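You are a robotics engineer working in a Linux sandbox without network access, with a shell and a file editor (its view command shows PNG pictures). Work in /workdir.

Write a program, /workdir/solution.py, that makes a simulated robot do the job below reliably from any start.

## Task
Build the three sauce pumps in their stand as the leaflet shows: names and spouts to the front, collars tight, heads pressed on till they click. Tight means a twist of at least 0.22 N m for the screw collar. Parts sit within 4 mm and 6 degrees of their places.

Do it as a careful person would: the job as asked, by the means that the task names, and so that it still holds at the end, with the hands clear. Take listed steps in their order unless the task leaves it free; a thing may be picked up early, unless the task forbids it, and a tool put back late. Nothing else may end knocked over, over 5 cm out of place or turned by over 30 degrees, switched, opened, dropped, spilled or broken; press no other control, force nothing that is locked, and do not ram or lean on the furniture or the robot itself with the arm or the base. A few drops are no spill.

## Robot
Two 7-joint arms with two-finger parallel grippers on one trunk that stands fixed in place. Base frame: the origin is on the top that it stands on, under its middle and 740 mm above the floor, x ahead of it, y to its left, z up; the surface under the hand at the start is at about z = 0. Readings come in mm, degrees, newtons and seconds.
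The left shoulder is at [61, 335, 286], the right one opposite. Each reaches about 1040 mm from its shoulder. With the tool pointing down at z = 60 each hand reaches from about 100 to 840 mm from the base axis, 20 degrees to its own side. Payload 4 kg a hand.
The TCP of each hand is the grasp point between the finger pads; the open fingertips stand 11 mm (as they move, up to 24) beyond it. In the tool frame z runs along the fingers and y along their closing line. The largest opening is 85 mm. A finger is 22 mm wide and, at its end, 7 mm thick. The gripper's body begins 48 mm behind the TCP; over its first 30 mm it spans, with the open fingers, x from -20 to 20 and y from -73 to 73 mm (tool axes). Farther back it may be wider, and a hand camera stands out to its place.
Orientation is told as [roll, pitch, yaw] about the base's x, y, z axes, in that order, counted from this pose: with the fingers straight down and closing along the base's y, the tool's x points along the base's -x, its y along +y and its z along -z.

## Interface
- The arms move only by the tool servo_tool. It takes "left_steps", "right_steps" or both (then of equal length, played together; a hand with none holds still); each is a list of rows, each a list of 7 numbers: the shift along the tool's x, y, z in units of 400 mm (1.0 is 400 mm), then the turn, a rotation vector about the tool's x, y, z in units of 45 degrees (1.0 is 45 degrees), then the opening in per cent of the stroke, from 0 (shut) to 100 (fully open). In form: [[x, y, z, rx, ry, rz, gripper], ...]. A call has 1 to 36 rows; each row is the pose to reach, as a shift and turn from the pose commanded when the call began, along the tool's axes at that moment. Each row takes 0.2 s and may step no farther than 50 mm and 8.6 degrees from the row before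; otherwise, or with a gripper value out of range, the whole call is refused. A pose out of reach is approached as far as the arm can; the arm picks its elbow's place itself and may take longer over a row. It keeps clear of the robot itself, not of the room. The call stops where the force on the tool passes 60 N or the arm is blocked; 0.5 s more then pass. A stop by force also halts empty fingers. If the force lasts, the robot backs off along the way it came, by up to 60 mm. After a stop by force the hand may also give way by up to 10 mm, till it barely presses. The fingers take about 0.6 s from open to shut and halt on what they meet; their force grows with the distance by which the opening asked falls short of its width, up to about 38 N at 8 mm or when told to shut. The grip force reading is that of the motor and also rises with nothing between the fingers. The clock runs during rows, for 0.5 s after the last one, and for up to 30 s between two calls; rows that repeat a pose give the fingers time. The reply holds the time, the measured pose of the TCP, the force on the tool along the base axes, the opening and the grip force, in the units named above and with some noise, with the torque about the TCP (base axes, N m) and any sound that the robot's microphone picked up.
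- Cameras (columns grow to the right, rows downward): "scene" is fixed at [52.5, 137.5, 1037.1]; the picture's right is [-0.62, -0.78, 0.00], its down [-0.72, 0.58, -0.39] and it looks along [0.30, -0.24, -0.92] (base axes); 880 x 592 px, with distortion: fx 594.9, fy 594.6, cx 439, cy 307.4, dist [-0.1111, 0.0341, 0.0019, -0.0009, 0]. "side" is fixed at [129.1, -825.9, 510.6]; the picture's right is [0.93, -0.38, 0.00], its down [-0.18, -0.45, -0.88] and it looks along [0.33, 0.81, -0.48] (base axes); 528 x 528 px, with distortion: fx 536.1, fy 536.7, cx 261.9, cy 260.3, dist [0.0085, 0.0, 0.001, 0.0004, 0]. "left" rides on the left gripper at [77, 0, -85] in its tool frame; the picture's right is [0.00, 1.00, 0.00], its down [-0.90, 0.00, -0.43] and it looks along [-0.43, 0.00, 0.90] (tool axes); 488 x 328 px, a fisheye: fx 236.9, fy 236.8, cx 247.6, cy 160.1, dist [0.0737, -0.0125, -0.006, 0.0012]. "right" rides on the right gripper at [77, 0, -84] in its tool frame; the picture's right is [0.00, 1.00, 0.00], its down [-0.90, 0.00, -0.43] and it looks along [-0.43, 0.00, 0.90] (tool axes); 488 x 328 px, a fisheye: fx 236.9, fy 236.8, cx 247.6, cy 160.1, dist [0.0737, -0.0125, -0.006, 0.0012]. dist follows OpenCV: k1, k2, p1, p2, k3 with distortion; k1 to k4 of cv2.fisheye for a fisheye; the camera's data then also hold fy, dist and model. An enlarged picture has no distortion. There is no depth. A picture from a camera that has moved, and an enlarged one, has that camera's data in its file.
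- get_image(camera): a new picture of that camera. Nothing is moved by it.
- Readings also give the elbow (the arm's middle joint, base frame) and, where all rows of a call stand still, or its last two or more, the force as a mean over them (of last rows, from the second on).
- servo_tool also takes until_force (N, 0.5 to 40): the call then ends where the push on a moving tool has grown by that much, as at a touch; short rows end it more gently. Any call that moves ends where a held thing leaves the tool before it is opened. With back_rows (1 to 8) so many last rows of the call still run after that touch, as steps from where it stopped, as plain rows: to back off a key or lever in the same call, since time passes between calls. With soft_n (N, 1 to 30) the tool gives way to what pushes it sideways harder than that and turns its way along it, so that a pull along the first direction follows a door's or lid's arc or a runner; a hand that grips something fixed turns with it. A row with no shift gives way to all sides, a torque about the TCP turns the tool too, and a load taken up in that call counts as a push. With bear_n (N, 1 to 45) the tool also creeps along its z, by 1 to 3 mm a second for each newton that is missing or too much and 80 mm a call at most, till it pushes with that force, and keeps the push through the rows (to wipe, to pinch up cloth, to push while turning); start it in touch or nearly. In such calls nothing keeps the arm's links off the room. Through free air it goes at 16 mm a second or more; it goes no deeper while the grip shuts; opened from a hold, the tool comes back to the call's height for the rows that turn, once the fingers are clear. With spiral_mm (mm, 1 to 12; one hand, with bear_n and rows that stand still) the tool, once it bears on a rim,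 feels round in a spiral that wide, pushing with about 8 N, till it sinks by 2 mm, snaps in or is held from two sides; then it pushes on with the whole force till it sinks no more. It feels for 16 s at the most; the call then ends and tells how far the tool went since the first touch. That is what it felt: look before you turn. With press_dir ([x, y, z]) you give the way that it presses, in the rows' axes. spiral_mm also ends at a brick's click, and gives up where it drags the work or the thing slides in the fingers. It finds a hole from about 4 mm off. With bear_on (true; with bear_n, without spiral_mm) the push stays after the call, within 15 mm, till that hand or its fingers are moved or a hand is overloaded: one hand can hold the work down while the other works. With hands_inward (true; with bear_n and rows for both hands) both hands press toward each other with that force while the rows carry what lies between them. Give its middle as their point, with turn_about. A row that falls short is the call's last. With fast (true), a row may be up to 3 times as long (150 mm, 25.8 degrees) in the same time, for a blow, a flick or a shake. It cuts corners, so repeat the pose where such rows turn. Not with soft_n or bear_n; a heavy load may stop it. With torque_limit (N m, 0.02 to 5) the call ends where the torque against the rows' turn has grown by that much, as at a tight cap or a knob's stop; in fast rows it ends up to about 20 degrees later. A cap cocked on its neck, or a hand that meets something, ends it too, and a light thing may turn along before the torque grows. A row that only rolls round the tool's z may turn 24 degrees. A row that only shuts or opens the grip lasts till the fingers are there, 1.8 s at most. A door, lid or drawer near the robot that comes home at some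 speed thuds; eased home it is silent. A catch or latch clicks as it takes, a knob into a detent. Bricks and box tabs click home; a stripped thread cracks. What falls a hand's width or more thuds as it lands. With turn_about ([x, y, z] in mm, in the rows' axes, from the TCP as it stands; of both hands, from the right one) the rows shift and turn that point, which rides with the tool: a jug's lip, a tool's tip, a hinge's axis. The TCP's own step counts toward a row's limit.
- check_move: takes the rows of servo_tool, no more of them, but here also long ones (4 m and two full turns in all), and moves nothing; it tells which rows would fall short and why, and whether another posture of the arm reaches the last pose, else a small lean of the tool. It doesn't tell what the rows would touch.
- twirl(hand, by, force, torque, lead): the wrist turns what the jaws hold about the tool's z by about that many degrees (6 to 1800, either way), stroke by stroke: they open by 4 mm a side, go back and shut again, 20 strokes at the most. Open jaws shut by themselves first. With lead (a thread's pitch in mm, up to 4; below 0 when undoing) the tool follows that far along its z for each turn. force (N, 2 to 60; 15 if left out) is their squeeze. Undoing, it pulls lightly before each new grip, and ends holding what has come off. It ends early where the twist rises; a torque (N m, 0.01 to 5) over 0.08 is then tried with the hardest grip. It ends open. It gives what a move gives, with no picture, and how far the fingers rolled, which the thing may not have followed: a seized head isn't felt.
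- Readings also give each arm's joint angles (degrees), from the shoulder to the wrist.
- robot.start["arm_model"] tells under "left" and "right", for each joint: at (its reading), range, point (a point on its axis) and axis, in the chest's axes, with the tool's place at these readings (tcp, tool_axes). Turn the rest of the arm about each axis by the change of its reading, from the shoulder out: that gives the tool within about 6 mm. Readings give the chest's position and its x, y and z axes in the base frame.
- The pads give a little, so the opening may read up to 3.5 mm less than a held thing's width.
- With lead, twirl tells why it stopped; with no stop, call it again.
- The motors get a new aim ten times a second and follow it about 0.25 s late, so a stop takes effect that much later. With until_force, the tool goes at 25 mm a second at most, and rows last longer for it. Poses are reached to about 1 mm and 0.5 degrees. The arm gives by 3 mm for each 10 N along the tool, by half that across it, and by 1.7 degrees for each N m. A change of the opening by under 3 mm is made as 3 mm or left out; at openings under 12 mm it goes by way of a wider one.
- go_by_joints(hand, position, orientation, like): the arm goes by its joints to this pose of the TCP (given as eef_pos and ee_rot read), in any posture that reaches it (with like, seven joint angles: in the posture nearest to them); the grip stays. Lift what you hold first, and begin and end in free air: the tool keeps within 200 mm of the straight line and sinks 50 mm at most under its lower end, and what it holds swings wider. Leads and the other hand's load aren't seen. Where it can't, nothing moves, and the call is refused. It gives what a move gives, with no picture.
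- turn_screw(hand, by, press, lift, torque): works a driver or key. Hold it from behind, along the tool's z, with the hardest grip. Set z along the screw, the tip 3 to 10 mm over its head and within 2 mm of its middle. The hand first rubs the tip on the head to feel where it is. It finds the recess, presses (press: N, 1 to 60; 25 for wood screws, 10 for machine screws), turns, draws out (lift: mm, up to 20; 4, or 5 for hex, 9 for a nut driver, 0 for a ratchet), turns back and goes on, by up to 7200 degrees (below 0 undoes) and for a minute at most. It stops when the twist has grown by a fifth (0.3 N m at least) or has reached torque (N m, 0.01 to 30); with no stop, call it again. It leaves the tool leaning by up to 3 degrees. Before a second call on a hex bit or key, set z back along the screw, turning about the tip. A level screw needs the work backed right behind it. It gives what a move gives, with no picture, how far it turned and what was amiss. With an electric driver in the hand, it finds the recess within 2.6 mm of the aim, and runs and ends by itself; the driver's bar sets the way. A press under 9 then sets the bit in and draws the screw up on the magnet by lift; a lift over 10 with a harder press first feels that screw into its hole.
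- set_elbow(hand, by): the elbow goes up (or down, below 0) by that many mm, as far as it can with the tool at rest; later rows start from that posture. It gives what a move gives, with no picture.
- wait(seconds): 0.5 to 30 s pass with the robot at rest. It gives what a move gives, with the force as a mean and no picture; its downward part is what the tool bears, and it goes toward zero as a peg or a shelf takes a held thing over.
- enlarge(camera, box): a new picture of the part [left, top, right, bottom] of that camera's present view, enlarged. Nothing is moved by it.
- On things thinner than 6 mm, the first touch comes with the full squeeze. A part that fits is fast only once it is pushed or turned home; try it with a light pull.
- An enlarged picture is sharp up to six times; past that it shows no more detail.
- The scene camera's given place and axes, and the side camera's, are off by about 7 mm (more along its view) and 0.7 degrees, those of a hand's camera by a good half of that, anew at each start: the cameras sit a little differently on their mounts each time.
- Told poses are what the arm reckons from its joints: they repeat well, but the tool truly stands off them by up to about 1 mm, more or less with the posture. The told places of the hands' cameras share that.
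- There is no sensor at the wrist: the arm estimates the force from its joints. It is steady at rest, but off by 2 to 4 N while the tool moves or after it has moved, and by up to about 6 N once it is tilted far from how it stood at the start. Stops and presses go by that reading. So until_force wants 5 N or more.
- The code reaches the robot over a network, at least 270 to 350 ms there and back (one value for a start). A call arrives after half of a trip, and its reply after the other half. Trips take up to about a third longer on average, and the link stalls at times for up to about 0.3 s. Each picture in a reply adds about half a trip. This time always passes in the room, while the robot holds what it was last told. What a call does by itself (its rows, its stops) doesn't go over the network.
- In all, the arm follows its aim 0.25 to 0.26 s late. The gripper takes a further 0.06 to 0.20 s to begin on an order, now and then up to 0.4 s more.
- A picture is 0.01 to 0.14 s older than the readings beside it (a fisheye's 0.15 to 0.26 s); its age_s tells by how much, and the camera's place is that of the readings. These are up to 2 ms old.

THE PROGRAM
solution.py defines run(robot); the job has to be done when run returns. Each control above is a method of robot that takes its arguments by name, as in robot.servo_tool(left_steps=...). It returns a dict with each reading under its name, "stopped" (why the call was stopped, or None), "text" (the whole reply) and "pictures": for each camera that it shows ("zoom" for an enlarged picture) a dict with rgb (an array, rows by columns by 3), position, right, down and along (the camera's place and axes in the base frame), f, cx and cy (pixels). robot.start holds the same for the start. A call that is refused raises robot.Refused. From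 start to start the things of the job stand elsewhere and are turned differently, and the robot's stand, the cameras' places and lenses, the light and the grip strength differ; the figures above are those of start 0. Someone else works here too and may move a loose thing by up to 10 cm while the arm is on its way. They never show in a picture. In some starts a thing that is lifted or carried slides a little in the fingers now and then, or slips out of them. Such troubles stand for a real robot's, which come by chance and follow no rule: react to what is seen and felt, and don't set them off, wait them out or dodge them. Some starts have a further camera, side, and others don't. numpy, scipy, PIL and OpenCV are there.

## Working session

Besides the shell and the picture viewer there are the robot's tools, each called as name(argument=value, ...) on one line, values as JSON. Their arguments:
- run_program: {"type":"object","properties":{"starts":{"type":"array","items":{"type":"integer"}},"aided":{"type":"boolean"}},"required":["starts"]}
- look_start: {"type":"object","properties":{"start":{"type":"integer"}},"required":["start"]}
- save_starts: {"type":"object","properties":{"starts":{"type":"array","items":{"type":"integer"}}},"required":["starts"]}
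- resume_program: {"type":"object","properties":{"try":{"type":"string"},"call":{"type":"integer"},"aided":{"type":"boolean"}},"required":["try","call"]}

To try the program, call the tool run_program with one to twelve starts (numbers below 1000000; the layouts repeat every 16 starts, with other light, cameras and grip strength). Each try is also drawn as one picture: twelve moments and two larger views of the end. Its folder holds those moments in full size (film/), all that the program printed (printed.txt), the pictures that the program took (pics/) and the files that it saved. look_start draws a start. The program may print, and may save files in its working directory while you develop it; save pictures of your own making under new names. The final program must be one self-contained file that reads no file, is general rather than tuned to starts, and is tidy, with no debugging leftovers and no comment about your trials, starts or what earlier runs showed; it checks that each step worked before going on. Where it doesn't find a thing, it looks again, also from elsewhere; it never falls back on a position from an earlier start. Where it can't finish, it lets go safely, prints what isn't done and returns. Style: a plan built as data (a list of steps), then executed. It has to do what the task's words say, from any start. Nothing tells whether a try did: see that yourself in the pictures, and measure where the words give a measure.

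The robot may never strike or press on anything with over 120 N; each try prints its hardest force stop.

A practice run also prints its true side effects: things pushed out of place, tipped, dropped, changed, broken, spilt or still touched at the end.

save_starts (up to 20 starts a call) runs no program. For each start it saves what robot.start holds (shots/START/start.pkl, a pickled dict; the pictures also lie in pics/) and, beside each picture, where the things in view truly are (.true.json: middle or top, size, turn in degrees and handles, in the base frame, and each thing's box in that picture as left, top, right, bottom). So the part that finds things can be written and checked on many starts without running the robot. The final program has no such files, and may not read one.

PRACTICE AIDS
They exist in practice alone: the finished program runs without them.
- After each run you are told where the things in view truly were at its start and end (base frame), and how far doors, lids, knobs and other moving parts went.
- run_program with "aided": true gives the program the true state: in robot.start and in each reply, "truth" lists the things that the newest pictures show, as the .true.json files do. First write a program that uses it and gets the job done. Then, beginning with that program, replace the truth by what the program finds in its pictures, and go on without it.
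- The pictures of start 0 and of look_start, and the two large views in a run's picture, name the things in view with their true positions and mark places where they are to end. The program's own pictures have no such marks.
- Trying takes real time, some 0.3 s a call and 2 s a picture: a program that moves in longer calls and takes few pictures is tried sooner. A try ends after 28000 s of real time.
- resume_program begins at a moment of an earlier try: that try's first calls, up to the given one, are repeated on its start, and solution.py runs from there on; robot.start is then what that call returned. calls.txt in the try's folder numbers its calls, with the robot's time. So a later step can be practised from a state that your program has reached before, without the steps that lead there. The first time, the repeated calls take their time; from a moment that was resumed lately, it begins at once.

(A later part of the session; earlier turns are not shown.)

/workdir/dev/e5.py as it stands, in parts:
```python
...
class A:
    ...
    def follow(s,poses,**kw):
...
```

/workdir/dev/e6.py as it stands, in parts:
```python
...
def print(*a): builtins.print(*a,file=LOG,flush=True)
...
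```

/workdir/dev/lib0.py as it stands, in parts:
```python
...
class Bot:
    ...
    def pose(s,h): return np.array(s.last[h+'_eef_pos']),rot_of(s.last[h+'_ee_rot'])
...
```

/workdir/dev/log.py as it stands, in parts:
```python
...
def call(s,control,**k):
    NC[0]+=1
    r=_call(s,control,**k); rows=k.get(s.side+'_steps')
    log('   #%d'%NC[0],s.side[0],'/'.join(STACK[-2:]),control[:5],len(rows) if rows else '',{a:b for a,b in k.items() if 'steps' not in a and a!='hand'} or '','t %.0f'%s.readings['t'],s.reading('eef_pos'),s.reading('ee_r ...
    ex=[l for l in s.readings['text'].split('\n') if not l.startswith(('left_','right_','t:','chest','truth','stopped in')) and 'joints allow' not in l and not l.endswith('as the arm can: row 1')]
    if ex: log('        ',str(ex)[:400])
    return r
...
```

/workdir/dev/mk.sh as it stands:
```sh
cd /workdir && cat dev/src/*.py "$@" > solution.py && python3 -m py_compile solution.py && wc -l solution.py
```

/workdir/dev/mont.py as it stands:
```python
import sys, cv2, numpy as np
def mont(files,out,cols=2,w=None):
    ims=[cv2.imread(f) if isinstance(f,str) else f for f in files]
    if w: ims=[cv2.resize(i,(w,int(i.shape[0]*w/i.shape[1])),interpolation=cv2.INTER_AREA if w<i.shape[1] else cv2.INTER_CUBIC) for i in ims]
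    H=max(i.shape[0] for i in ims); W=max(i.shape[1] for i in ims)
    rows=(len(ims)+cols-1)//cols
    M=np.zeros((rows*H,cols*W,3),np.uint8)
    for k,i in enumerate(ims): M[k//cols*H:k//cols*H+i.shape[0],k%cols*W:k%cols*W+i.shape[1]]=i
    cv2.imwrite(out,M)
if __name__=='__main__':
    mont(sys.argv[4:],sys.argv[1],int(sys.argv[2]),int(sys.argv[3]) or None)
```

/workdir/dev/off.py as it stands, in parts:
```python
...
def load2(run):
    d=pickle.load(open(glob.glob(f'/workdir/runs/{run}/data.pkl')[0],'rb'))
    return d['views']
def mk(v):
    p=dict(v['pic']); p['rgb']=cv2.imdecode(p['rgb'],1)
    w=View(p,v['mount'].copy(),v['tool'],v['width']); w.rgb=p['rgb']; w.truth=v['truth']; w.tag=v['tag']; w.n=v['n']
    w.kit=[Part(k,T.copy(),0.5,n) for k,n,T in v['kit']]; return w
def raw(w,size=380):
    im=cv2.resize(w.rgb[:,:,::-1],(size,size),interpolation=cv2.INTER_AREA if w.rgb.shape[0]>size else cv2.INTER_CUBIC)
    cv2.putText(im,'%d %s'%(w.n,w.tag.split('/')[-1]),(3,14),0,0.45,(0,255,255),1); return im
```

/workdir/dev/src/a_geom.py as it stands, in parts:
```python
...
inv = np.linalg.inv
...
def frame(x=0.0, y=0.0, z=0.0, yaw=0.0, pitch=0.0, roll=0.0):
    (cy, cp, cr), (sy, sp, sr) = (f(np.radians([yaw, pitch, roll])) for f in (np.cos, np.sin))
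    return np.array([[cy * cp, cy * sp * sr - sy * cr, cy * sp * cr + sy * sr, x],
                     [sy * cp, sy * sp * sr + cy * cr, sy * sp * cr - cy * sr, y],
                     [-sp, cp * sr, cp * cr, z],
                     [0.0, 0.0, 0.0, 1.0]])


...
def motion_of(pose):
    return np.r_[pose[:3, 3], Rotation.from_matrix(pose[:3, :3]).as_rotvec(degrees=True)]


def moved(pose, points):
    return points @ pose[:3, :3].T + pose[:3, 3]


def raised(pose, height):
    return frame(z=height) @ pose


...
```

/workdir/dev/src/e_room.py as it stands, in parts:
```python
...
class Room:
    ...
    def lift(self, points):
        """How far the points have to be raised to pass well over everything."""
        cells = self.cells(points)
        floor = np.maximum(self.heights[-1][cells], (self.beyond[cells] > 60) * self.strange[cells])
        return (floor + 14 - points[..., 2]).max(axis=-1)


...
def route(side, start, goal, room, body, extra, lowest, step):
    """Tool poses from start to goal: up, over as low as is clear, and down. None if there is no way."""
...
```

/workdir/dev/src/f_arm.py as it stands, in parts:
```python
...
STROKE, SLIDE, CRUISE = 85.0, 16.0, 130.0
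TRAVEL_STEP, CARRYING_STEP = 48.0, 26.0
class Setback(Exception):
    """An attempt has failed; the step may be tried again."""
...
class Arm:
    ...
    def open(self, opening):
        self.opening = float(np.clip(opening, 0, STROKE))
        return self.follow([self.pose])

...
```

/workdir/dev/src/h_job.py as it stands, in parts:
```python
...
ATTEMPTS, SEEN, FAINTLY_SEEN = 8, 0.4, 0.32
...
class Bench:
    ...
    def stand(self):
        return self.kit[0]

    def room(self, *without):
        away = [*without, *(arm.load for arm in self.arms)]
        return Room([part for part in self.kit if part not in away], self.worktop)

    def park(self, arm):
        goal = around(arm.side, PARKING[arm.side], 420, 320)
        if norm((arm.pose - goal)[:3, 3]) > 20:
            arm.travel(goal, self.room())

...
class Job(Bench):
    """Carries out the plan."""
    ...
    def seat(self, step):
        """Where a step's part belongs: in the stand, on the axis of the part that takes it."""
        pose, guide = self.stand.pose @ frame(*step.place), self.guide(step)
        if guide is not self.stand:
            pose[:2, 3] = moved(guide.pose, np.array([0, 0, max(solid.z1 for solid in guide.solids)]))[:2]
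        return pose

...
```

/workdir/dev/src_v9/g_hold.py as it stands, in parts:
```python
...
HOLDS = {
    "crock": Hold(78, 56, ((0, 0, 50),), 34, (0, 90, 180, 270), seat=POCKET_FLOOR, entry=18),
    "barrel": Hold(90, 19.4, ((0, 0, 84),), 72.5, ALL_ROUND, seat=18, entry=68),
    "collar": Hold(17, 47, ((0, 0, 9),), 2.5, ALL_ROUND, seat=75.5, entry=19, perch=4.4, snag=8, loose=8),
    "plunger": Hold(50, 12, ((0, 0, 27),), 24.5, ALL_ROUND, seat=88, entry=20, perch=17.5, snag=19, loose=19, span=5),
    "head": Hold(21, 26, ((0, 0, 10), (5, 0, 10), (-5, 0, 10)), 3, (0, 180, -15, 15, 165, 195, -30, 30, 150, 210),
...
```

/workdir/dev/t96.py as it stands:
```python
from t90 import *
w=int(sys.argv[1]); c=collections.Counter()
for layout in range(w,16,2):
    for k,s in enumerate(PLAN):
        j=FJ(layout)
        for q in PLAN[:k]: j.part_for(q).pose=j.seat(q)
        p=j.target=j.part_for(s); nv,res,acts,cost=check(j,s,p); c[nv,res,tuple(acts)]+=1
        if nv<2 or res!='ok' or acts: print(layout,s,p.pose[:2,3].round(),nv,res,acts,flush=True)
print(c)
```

```bash
cd /workdir/dev; cat log.py; cat res.py; (timeout 570 python t96.py 0 > /tmp/a.txt 2>&1 &) ; timeout 570 python t96.py 1 > /tmp/b.txt 2>&1; sleep 5; cat /tmp/a.txt /tmp/b.txt
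```

```text
# ---- DEV LOGGING
import pickle, time, builtins, traceback
LOG=open('log.txt','w'); T0=time.time()
def log(*a): builtins.print(*a,file=LOG,flush=True)
def print(*a): builtins.print(*a); log('!!',*a)
np.set_printoptions(precision=1,suppress=True,linewidth=200)
TRUTH=[[]]; OUT=[]; STACK=[]; NC=[0]
KN={'pump stand':'stand','pump barrel':'barrel','pump plunger':'plunger','screw collar':'collar','pump head':'head','drip pan':'pan'}
def tr(part):
    c=[t for t in TRUTH[0] or [] if KN.get(t['name'],'crock')==part.kind]
    if not c: return ''
    mid=moved(part.pose,np.array({'head':[24,0,10.5]}.get(part.kind,[0,0,part.cloud(100)[:,2].max()*0+max(s.z1 for s in part.solids)/2])))
    t=min(c,key=lambda t:norm(np.array(t['centre'])-mid))
    return ' | true-est %s dyaw %.0f tilt %s z %s'%(np.array(t['centre'])-mid,wrap(t['yaw']-90-yaw_of(part.pose)),t['tilt'],t['foot_top_z'])
def pp(p): return '%s %s yaw %.1f lean %.1f sc %.2f'%(p.name,p.pose[:3,3],yaw_of(p.pose),lean_of(p.pose),p.score)+tr(p)
_call=Arm.call
def call(s,control,**k):
    NC[0]+=1
    r=_call(s,control,**k); rows=k.get(s.side+'_steps')
    log('   #%d'%NC[0],s.side[0],'/'.join(STACK[-2:]),control[:5],len(rows) if rows else '',{a:b for a,b in k.items() if 'steps' not in a and a!='hand'} or '','t %.0f'%s.readings['t'],s.reading('eef_pos'),s.reading('ee_rot'),'F',s.reading('contact_force'),'w',s.width,'q',s.reading('joint angles').round().astype(int),(r or '')[:150])
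    ex=[l for l in s.readings['text'].split('\n') if not l.startswith(('left_','right_','t:','chest','truth','stopped in')) and 'joints allow' not in l and not l.endswith('as the arm can: row 1')]
    if ex: log('        ',str(ex)[:400])
    return r
Arm.call=call
def picture(s,box):
    NC[0]+=1
    r=s.robot.enlarge(camera=s.side,box=[int(v) for v in box]); p=r['pictures']['zoom']; TRUTH[0]=r.get('truth')
    q=dict(p); q['rgb']=cv2.imencode('.jpg',p['rgb'],[1,97,cv2.IMWRITE_JPEG_SAMPLING_FACTOR,cv2.IMWRITE_JPEG_SAMPLING_FACTOR_444])[1]
    OUT.append(dict(n=NC[0],tag='/'.join(STACK),side=s.side,pic=q,tool=s.pose,width=s.width,truth=r.get('truth'),mount=s.mount.copy(),kit=[(p.kind,p.name,p.pose.copy()) for p in JOB[0].kit]))
    log('   #%d'%NC[0],'picture',len(OUT)-1,'f %.0f'%p['f'])
    return View(p,s.mount,s.pose,s.width)
Arm.picture=picture
JOB=[None]
_si=Setback.__init__
def si(s,*a): _si(s,*a); log('  setback',*a)
Setback.__init__=si
def wrapm(cls,name,after=None):
    f=getattr(cls,name)
    def g(s,*a,**k):
        STACK.append(name)
        if cls is not Arm: JOB[0]=s
        try: r=f(s,*a,**k)
        finally: STACK.pop()
        if after: after(s,r,*a)
        return r
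    setattr(cls,name,g)
def a_survey(s,r):
    TRUTH[0]=s.arms[0].robot.start.get('truth')
    for a in s.arms: log('mount',a.side,motion_of(a.mount).round(2).tolist())
    for p in s.kit: log('kit',pp(p))
wrapm(Bench,'survey',a_survey)
wrapm(Bench,'refit',lambda s,r,p,v,*a:log('  refit',(STACK or [''])[-1],len(v),r,pp(p)))
wrapm(Bench,'seek',lambda s,r,p,*a:log('  seek',pp(p)))
wrapm(Bench,'find_name',lambda s,r,p:log('  named',r,pp(p)))
_fr=find_rolled
def find_rolled(*a):
    r=_fr(*a); log('  rolled',pp(r)); return r
_let=lettering
def lettering(*a):
    r=_let(*a); log('  strokes %.3f'%r); return r
wrapm(Job,'handy_way',lambda s,r,p,g:log('  way',r.arm.side,'cost %.0f lean %.0f turn %.0f'%(r.cost,180-lean_of(r.grasp),yaw_of(r.grasp@DOWN))))
wrapm(Job,'check',lambda s,r,st:log('  misfit',np.array(s.misfit(st))))
for n in ('orbit','scan','peek','overview','park','close_views','take_stock'): wrapm(Bench,n)
for n in ('pick','set_in','put_down','screw','push','true_up','nudge','clear_round'): wrapm(Job,n)
wrapm(Job,'mend_grasp',lambda s,r,a,*k:log('  inhand',r,pp(a.load)))
for n in ('align','straighten'): wrapm(Arm,n)
for n in ('lower','press'): wrapm(Arm,n,lambda s,r,*a:log('  ->',r))
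_perf=Job.persist
def perf(s,title,*a):
    log('==== STEP',title,'real %.0f'%(time.time()-T0)); return _perf(s,title,*a)
Job.persist=perf
_run=_first=run
def run(robot):
    try: _run(robot)
    except Exception: print(traceback.format_exc())
    import resource; log('end real %.0f cpu %.0f mem %d'%(time.time()-T0,time.process_time(),resource.getrusage(0).ru_maxrss//1024))
    pickle.dump(dict(views=OUT,truth=robot.start.get('truth')),open('data.pkl','wb'))
"""python dev/res.py RUN STEP [experiment.py]: builds solution.py so that it carries on from that step of that run."""
import sys,re,pickle,base64,subprocess
sys.path.insert(0,'dev')
from off import *
run,title=sys.argv[1:3]
L=open(f'runs/{run}/log.txt').read()
i=L.index('==== STEP '+title)
calls=re.findall(r'^   #(\d+) ([lr]) ',L[:i],re.M); n=int(calls[-1][0])
vs=load2(run); v=[v for v in vs if v['n']>n+1][0]
first=[v for v in vs if not v['tag'].startswith('survey')][0]
mounts={s:[u for u in vs if u['side']==s][-1]['mount'] for s in ('left','right')}
for s in mounts: mounts[s]=twist(eval(re.search(r'mount %s (.*)'%s,L)[1]))
state=dict(kit=v['kit'],first=first['kit'],mounts=mounts,title=title)
open('dev/state.py','w').write('STATE=%r\n'%base64.b64encode(pickle.dumps(state))+'''
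import base64
def resumed(robot):
    st=pickle.loads(base64.b64decode(STATE))
    robot.start['pictures']={s:robot.get_image(camera=s)['pictures'][s] for s in ('left','right')}
    job=Job(robot); JOB[0]=job
    job.kit=[Part(k,T,0.5,n) for k,n,T in st['kit']]
    job.worktop=np.vstack([Part(k,T).cloud(100) for k,n,T in st['first']])
    for a in job.arms: a.mount[:]=st['mounts'][a.side]; a.opening=min(a.width,STROKE)
    k=[str(s) for s in PLAN].index(st['title'])
    for s in PLAN[:k]:
        seat=job.stand.pose@frame(*s.place)
        job.parts[s]=min((p for p in job.kit if p.name==s.name),key=lambda p:norm((p.pose-seat)[:3,3])); job.fast.add(s); job.named.add(job.parts[s])
    return job,PLAN[k:]
def _run(robot):
    job,todo=resumed(robot)
    job.survey=job.make_room=lambda:None
    globals()['Job']=lambda robot:job; globals()['PLAN']=todo
    _first(robot)
''')
subprocess.run('cat dev/log.py dev/state.py %s > dev/app.py; sh dev/mk.sh dev/app.py'%' '.join(sys.argv[3:]),shell=True)
print('resume',run,'call',n)
8 chili crock [ 280. -660.] 2 ok ['carry']
10 drip pan [ 320. -120.] 2 ok ['carry']
14 drip pan [ 440. -220.] 2 ok ['carry']
Counter({(2, 'ok', ()): 125, (2, 'ok', ('carry',)): 3})
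1 drip pan [ 220. -620.] 2 ok ['carry']
3 chili head [426. 175.] 2 ok ['carry']
7 drip pan [ 220. -620.] 2 ok ['carry']
9 drip pan [ 440. -160.] 2 ok ['carry']
Counter({(2, 'ok', ()): 124, (2, 'ok', ('carry',)): 4})
```

```bash
cd /workdir; cat > dev/x8.py <<'EOF'
RNG=np.random.default_rng(); DROPS={}; ATTEMPTS=11
_set_in=Job.set_in
def set_in(self,step,arm,turn):
    n=DROPS.get(step,0)
    if n<{'crock':2,'pan':3}.get(step.kind,0):
        DROPS[step]=n+1; hold=HOLDS[step.kind]
        goal=raised(self.seat(step)@frame(hold.run_up)@turn@arm.grasp,hold.entry+24)@frame(-RNG.uniform(0,50))
        goal=raised(goal,max(self.room().lift(moved(goal,arm.body)),0))
        for other in self.arms:
            if other is not arm: self.park(other)
        poses=route(arm.side,arm.pose,goal,self.room(),arm.body,SLIDE,0,CARRYING_STEP)
        if poses:
            k=int(RNG.integers(2,len(poses)+1)); a=max(k-3,0)
            arm.follow(poses[:a]); base=arm.pose; part=arm.load; w=arm.width+4
            rows=[]
            for i,p in enumerate(poses[a:k+2]+[poses[min(k+1,len(poses)-1)]]):
                m=motion_of(inv(base)@p); rows.append([*(m[:3]/400).tolist(),*(m[3:]/45).tolist(),0.0 if a+i<k-1 else float(100*w/STROKE)])
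            arm.load=None; arm.opening=w; arm.call('servo_tool',**{arm.side+'_steps':rows}); arm.open(w+5)
            part.pose=arm.pose@inv(arm.grasp); part.score=0
            raise Setback('TEST DROP %d of %d at %s'%(k,len(poses),(inv(self.stand.pose)@part.pose)[:3,3].round()))
    return _set_in(self,step,arm,turn)
Job.set_in=set_in
EOF
sh dev/mk.sh dev/log.py dev/x8.py
```

```text
2046 solution.py
```

run_program(starts=[145,148,106,111], aided=true)

```text
start 145: the program ran to its end; ended at 2510 s after 841 calls; force stops 0; side effects: none; picture: runs/041_start145/film.png
truly, at the start (base frame, mm): pump stand middle [414.0, -355.0, 13.0], turned 90.0 degrees; steak crock middle [472.0, -163.0, 39.0], turned -30.0 degrees; pump barrel middle [201.0, -782.0, 45.0], turned 117.0 degrees; pump plunger middle [359.0, -695.0, 30.0], turned -90.0 degrees; chili crock middle [615.0, -105.0, 39.0], turned -2.0 degrees; pump barrel middle [560.0, -684.0, 45.0], turned -79.0 degrees; pump plunger middle [425.0, -695.0, 30.0], turned -90.0 degrees; mustard crock middle [480.0, -37.0, 39.0], turned 7.0 degrees; pump barrel middle [244.0, -626.0, 45.0], turned -131.0 degrees; pump plunger middle [491.0, -694.0, 30.0], turned -90.0 degrees; drip pan middle [145.0, -463.0, 9.0], turned -155.0 degrees; screw collar middle [384.0, -125.0, 9.0], turned -73.0 degrees; pump head middle [320.0, -555.0, 11.0], turned 164.0 degrees; screw collar middle [304.0, -247.0, 9.0], turned 88.0 degrees; pump head middle [399.0, -574.0, 11.0], turned -108.0 degrees; screw collar middle [228.0, -148.0, 9.0], turned -53.0 degrees
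truly, at the end (base frame, mm): pump stand middle [414.0, -355.0, 13.0], turned 90.0 degrees; steak crock middle [388.0, -442.0, 47.0], turned 90.0 degrees; pump barrel middle [201.0, -782.0, 45.0], turned 117.0 degrees; pump plunger middle [359.0, -695.0, 30.0], turned -90.0 degrees; chili crock middle [416.0, -291.0, 65.0], turned 64.0 degrees; pump barrel middle [560.0, -684.0, 45.0], turned -79.0 degrees; pump plunger middle [425.0, -695.0, 30.0], turned -90.0 degrees; mustard crock middle [480.0, -37.0, 39.0], turned 7.0 degrees; pump barrel middle [244.0, -626.0, 45.0], turned -131.0 degrees; pump plunger middle [491.0, -694.0, 30.0], turned -90.0 degrees; drip pan middle [145.0, -463.0, 9.0], turned -155.0 degrees; screw collar middle [384.0, -125.0, 9.0], turned -73.0 degrees; pump head middle [320.0, -555.0, 11.0], turned 164.0 degrees; screw collar middle [304.0, -247.0, 9.0], turned 88.0 degrees; pump head middle [399.0, -574.0, 11.0], turned -108.0 degrees; screw collar middle [228.0, -148.0, 9.0], turned -53.0 degrees
steak crock: TEST DROP 17 of 21 at [-20. -79.  57.]
steak crock: TEST DROP 2 of 7 at [-15. -55.  55.]
chili crock: TEST DROP 16 of 24 at [ 5. 41. 56.]
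chili crock: it is nowhere to be seen
chili crock: it is nowhere to be seen
chili crock: it is nowhere to be seen
chili crock: it is nowhere to be seen
chili crock: it is nowhere to be seen
chili crock: it is nowhere to be seen
chili crock: it is nowhere to be seen
chili crock: it is nowhere to be seen
chili crock: it is nowhere to be seen
chili crock: it is nowhere to be seen
Not done: chili crock, mustard crock, steak barrel, chili barrel, mustard barrel, steak collar, chili collar, mustard collar, steak plunger, chili plunger, mustard plunger, steak head, chili head, mustard head, drip pan

start 148: the program ran to its end; ended at 2362 s after 745 calls; force stops 0; side effects: none; picture: runs/041_start148/film.png
truly, at the start (base frame, mm): pump stand middle [380.0, -45.0, 13.0], turned -97.0 degrees; steak crock middle [437.0, 248.0, 39.0], turned 113.0 degrees; pump barrel middle [148.0, -401.0, 45.0], turned 137.0 degrees; pump plunger middle [285.0, -328.0, 30.0], turned -86.0 degrees; chili crock middle [122.0, -71.0, 39.0], turned -173.0 degrees; pump barrel middle [438.0, -429.0, 47.0], turned 10.0 degrees; pump plunger middle [350.0, -323.0, 30.0], turned -86.0 degrees; mustard crock middle [552.0, 278.0, 39.0], turned 170.0 degrees; pump barrel middle [233.0, -387.0, 45.0], turned 71.0 degrees; pump plunger middle [416.0, -318.0, 30.0], turned -86.0 degrees; drip pan middle [222.0, -53.0, 9.0], turned -100.0 degrees; screw collar middle [411.0, 163.0, 9.0], turned -107.0 degrees; pump head middle [186.0, -220.0, 11.0], turned -81.0 degrees; screw collar middle [115.0, 47.0, 9.0], turned -165.0 degrees; pump head middle [295.0, -258.0, 11.0], turned -94.0 degrees; screw collar middle [297.0, 202.0, 9.0], turned -122.0 degrees
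truly, at the end (base frame, mm): pump stand middle [380.0, -45.0, 13.0], turned -97.0 degrees; steak crock middle [418.0, 54.0, 51.0], turned -97.0 degrees; pump barrel middle [148.0, -401.0, 45.0], turned 137.0 degrees; pump plunger middle [285.0, -328.0, 30.0], turned -86.0 degrees; chili crock middle [122.0, -71.0, 39.0], turned -173.0 degrees; pump barrel middle [438.0, -429.0, 47.0], turned 10.0 degrees; pump plunger middle [350.0, -323.0, 30.0], turned -86.0 degrees; mustard crock middle [552.0, 278.0, 39.0], turned 170.0 degrees; pump barrel middle [233.0, -387.0, 45.0], turned 71.0 degrees; pump plunger middle [416.0, -318.0, 30.0], turned -86.0 degrees; drip pan middle [222.0, -53.0, 9.0], turned -100.0 degrees; screw collar middle [411.0, 163.0, 9.0], turned -107.0 degrees; pump head middle [186.0, -220.0, 11.0], turned -81.0 degrees; screw collar middle [115.0, 47.0, 9.0], turned -165.0 degrees; pump head middle [295.0, -258.0, 11.0], turned -94.0 degrees; screw collar middle [297.0, 202.0, 9.0], turned -122.0 degrees
steak crock: TEST DROP 20 of 22 at [-26. -49.  50.]
steak crock: it is nowhere to be seen
steak crock: it is nowhere to be seen
steak crock: it is nowhere to be seen
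steak crock: it is nowhere to be seen
steak crock: it is nowhere to be seen
steak crock: it is nowhere to be seen
steak crock: it is nowhere to be seen
steak crock: it is nowhere to be seen
steak crock: it is nowhere to be seen
steak crock: it is nowhere to be seen
Not done: steak crock, chili crock, mustard crock, steak barrel, chili barrel, mustard barrel, steak collar, chili collar, mustard collar, steak plunger, chili plunger, mustard plunger, steak head, chili head, mustard head, drip pan

start 106: the program ran to its end; ended at 2073 s after 673 calls; force stops 0; side effects: none; picture: runs/041_start106/film.png
truly, at the start (base frame, mm): pump stand middle [395.0, -400.0, 13.0], turned -94.0 degrees; steak crock middle [484.0, -87.0, 39.0], turned -54.0 degrees; pump barrel middle [244.0, -490.0, 45.0], turned -66.0 degrees; pump plunger middle [339.0, -689.0, 30.0], turned -86.0 degrees; chili crock middle [386.0, -201.0, 39.0], turned -69.0 degrees; pump barrel middle [346.0, -805.0, 45.0], turned 72.0 degrees; pump plunger middle [405.0, -684.0, 30.0], turned -86.0 degrees; mustard crock middle [355.0, -30.0, 39.0], turned -166.0 degrees; pump barrel middle [606.0, -728.0, 45.0], turned -90.0 degrees; pump plunger middle [471.0, -679.0, 30.0], turned -86.0 degrees; drip pan middle [172.0, -403.0, 9.0], turned 93.0 degrees; screw collar middle [387.0, -119.0, 9.0], turned -72.0 degrees; pump head middle [245.0, -585.0, 11.0], turned 27.0 degrees; screw collar middle [255.0, -233.0, 9.0], turned 27.0 degrees; pump head middle [328.0, -593.0, 11.0], turned -73.0 degrees; screw collar middle [156.0, -136.0, 9.0], turned -56.0 degrees
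truly, at the end (base frame, mm): pump stand middle [395.0, -400.0, 13.0], turned -94.0 degrees; steak crock middle [463.0, -246.0, 44.0], turned -98.0 degrees; pump barrel middle [244.0, -490.0, 45.0], turned -66.0 degrees; pump plunger middle [339.0, -689.0, 30.0], turned -86.0 degrees; chili crock middle [327.0, -202.0, 39.0], turned -73.0 degrees; pump barrel middle [346.0, -805.0, 45.0], turned 72.0 degrees; pump plunger middle [405.0, -684.0, 30.0], turned -86.0 degrees; mustard crock middle [355.0, -30.0, 39.0], turned -166.0 degrees; pump barrel middle [606.0, -728.0, 45.0], turned -90.0 degrees; pump plunger middle [471.0, -679.0, 30.0], turned -86.0 degrees; drip pan middle [172.0, -403.0, 9.0], turned 93.0 degrees; screw collar middle [387.0, -119.0, 9.0], turned -72.0 degrees; pump head middle [245.0, -585.0, 11.0], turned 27.0 degrees; screw collar middle [255.0, -233.0, 9.0], turned 27.0 degrees; pump head middle [328.0, -593.0, 11.0], turned -73.0 degrees; screw collar middle [156.0, -136.0, 9.0], turned -56.0 degrees
steak crock: TEST DROP 6 of 20 at [ -53. -226.   78.]
steak crock: TEST DROP 8 of 14 at [ -42. -151.   92.]
steak crock: it is nowhere to be seen
steak crock: no hand can take it as it lies
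steak crock: it is nowhere to be seen
steak crock: no hand can take it as it lies
steak crock: no hand can take it as it lies
steak crock: no hand can take it as it lies
steak crock: no hand can take it as it lies
steak crock: it is nowhere to be seen
steak crock: it is nowhere to be seen
Not done: steak crock, chili crock, mustard crock, steak barrel, chili barrel, mustard barrel, steak collar, chili collar, mustard collar, steak plunger, chili plunger, mustard plunger, steak head, chili head, mustard head, drip pan

start 111: the program ran to its end; ended at 3009 s after 1009 calls; force stops 0; side effects: none; picture: runs/041_start111/film.png
truly, at the start (base frame, mm): pump stand middle [435.0, 35.0, 13.0], turned -97.0 degrees; steak crock middle [507.0, 300.0, 39.0], turned 38.0 degrees; pump barrel middle [284.0, -265.0, 45.0], turned -28.0 degrees; pump plunger middle [375.0, -266.0, 30.0], turned -98.0 degrees; chili crock middle [218.0, 97.0, 39.0], turned 72.0 degrees; pump barrel middle [595.0, -302.0, 45.0], turned -130.0 degrees; pump plunger middle [440.0, -275.0, 30.0], turned -98.0 degrees; mustard crock middle [206.0, 317.0, 39.0], turned -151.0 degrees; pump barrel middle [438.0, -404.0, 45.0], turned 160.0 degrees; pump plunger middle [506.0, -284.0, 30.0], turned -98.0 degrees; drip pan middle [202.0, -90.0, 9.0], turned -174.0 degrees; screw collar middle [410.0, 231.0, 9.0], turned -66.0 degrees; pump head middle [228.0, -157.0, 11.0], turned -87.0 degrees; screw collar middle [246.0, 193.0, 9.0], turned -75.0 degrees; pump head middle [388.0, -198.0, 11.0], turned -109.0 degrees; screw collar middle [331.0, 273.0, 9.0], turned -57.0 degrees
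truly, at the end (base frame, mm): pump stand middle [435.0, 35.0, 13.0], turned -97.0 degrees; steak crock middle [472.0, 120.0, 47.0], turned -97.0 degrees; pump barrel middle [284.0, -265.0, 45.0], turned -28.0 degrees; pump plunger middle [375.0, -266.0, 30.0], turned -98.0 degrees; chili crock middle [462.0, 33.0, 47.0], turned -97.0 degrees; pump barrel middle [595.0, -302.0, 45.0], turned -130.0 degrees; pump plunger middle [440.0, -275.0, 30.0], turned -98.0 degrees; mustard crock middle [434.0, -53.0, 53.0], turned -97.0 degrees; pump barrel middle [438.0, -404.0, 45.0], turned 160.0 degrees; pump plunger middle [506.0, -284.0, 30.0], turned -98.0 degrees; drip pan middle [204.0, -100.0, 9.0], turned -177.0 degrees; screw collar middle [453.0, 215.0, 9.0], turned -82.0 degrees; pump head middle [228.0, -157.0, 11.0], turned -87.0 degrees; screw collar middle [246.0, 193.0, 9.0], turned -75.0 degrees; pump head middle [388.0, -198.0, 11.0], turned -109.0 degrees; screw collar middle [328.0, 276.0, 9.0], turned -58.0 degrees
steak crock: TEST DROP 25 of 33 at [ -29. -109.   56.]
steak crock: TEST DROP 10 of 11 at [ 12. -87.  52.]
steak crock: it stops 33 mm over its seat
steak crock: it stops 17 mm over its seat
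steak crock: it stops 15 mm over its seat
steak crock: it does not go in
steak crock: it is not where it was
chili crock: TEST DROP 16 of 30 at [134. 105.  48.]
chili crock: TEST DROP 9 of 22 at [ 103. -145.   45.]
mustard crock: its name can't be made out where it stood
mustard crock: TEST DROP 12 of 12 at [-29. 120.  53.]
mustard crock: TEST DROP 2 of 5 at [-26.  92.  56.]
mustard crock: it slipped from the fingers
mustard crock: it is nowhere to be seen
mustard crock: it is nowhere to be seen
mustard crock: it is nowhere to be seen
mustard crock: it is nowhere to be seen
mustard crock: it is nowhere to be seen
mustard crock: it is nowhere to be seen
mustard crock: it is nowhere to be seen
Not done: mustard crock, steak barrel, chili barrel, mustard barrel, steak collar, chili collar, mustard collar, steak plunger, chili plunger, mustard plunger, steak head, chili head, mustard head, drip pan
```

```bash
cd /workdir/dev; ls -la ../runs/041_*/data.pkl; cat > t109.py <<'EOF'
from off import *
ims=[]
for r in ('145','148','106','111'):
    vs=load2('041_start'+r)
    tr=[t for v in vs[-40:] for t in (v['truth'] or []) if 'crock' in t['name']]
    for n in {t['name'] for t in tr}: print(r,[{k:t[k] for k in ('name','centre','yaw','tilt','foot_top_z')} for t in tr if t['name']==n][-1])
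    ov=[v for v in vs if 'overview' in v['tag']]
    ims+=[raw(mk(v),330) for v in ov[-12:-6]]
    print(r,len(vs),[v['n'] for v in ov[-12:-6]])
mont(ims,'o.png',6)
EOF
timeout 500 python t109.py
```

```text
-rw-r--r-- 1 agent agent 39621295 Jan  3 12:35 ../runs/041_start106/data.pkl
-rw-r--r-- 1 agent agent 43685173 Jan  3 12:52 ../runs/041_start111/data.pkl
-rw-r--r-- 1 agent agent 47983120 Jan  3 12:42 ../runs/041_start145/data.pkl
-rw-r--r-- 1 agent agent 37757042 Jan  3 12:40 ../runs/041_start148/data.pkl
145 {'name': 'chili crock', 'centre': [416.0, -291.0, 65.0], 'yaw': 64.0, 'tilt': 0, 'foot_top_z': [26.0, 104.0]}
145 {'name': 'mustard crock', 'centre': [480.0, -37.0, 39.0], 'yaw': 7.0, 'tilt': 0, 'foot_top_z': [0.0, 78.0]}
145 {'name': 'steak crock', 'centre': [388.0, -442.0, 47.0], 'yaw': 90.0, 'tilt': 0, 'foot_top_z': [8.0, 86.0]}
145 436 [777, 778, 780, 781, 783, 784]
148 {'name': 'chili crock', 'centre': [122.0, -71.0, 39.0], 'yaw': -173.0, 'tilt': 0, 'foot_top_z': [0.0, 78.0]}
148 {'name': 'mustard crock', 'centre': [552.0, 278.0, 39.0], 'yaw': 170.0, 'tilt': 0, 'foot_top_z': [0.0, 78.0]}
148 {'name': 'steak crock', 'centre': [418.0, 54.0, 51.0], 'yaw': -97.0, 'tilt': 59, 'foot_top_z': [6.0, 95.0]}
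148 384 [679, 680, 682, 683, 685, 686]
106 {'name': 'chili crock', 'centre': [327.0, -202.0, 39.0], 'yaw': -73.0, 'tilt': 0, 'foot_top_z': [0.0, 78.0]}
106 {'name': 'mustard crock', 'centre': [355.0, -30.0, 39.0], 'yaw': -166.0, 'tilt': 0, 'foot_top_z': [0.0, 78.0]}
106 {'name': 'steak crock', 'centre': [463.0, -246.0, 44.0], 'yaw': -98.0, 'tilt': 54, 'foot_top_z': [-2.0, 90.0]}
106 330 [601, 602, 604, 605, 608, 609]
111 {'name': 'chili crock', 'centre': [462.0, 33.0, 47.0], 'yaw': -97.0, 'tilt': 0, 'foot_top_z': [8.0, 86.0]}
111 {'name': 'mustard crock', 'centre': [434.0, -53.0, 53.0], 'yaw': -97.0, 'tilt': 47, 'foot_top_z': [6.0, 100.0]}
111 {'name': 'steak crock', 'centre': [472.0, 120.0, 47.0], 'yaw': -97.0, 'tilt': 0, 'foot_top_z': [8.0, 86.0]}
111 441 [947, 948, 950, 951, 954, 955]
```

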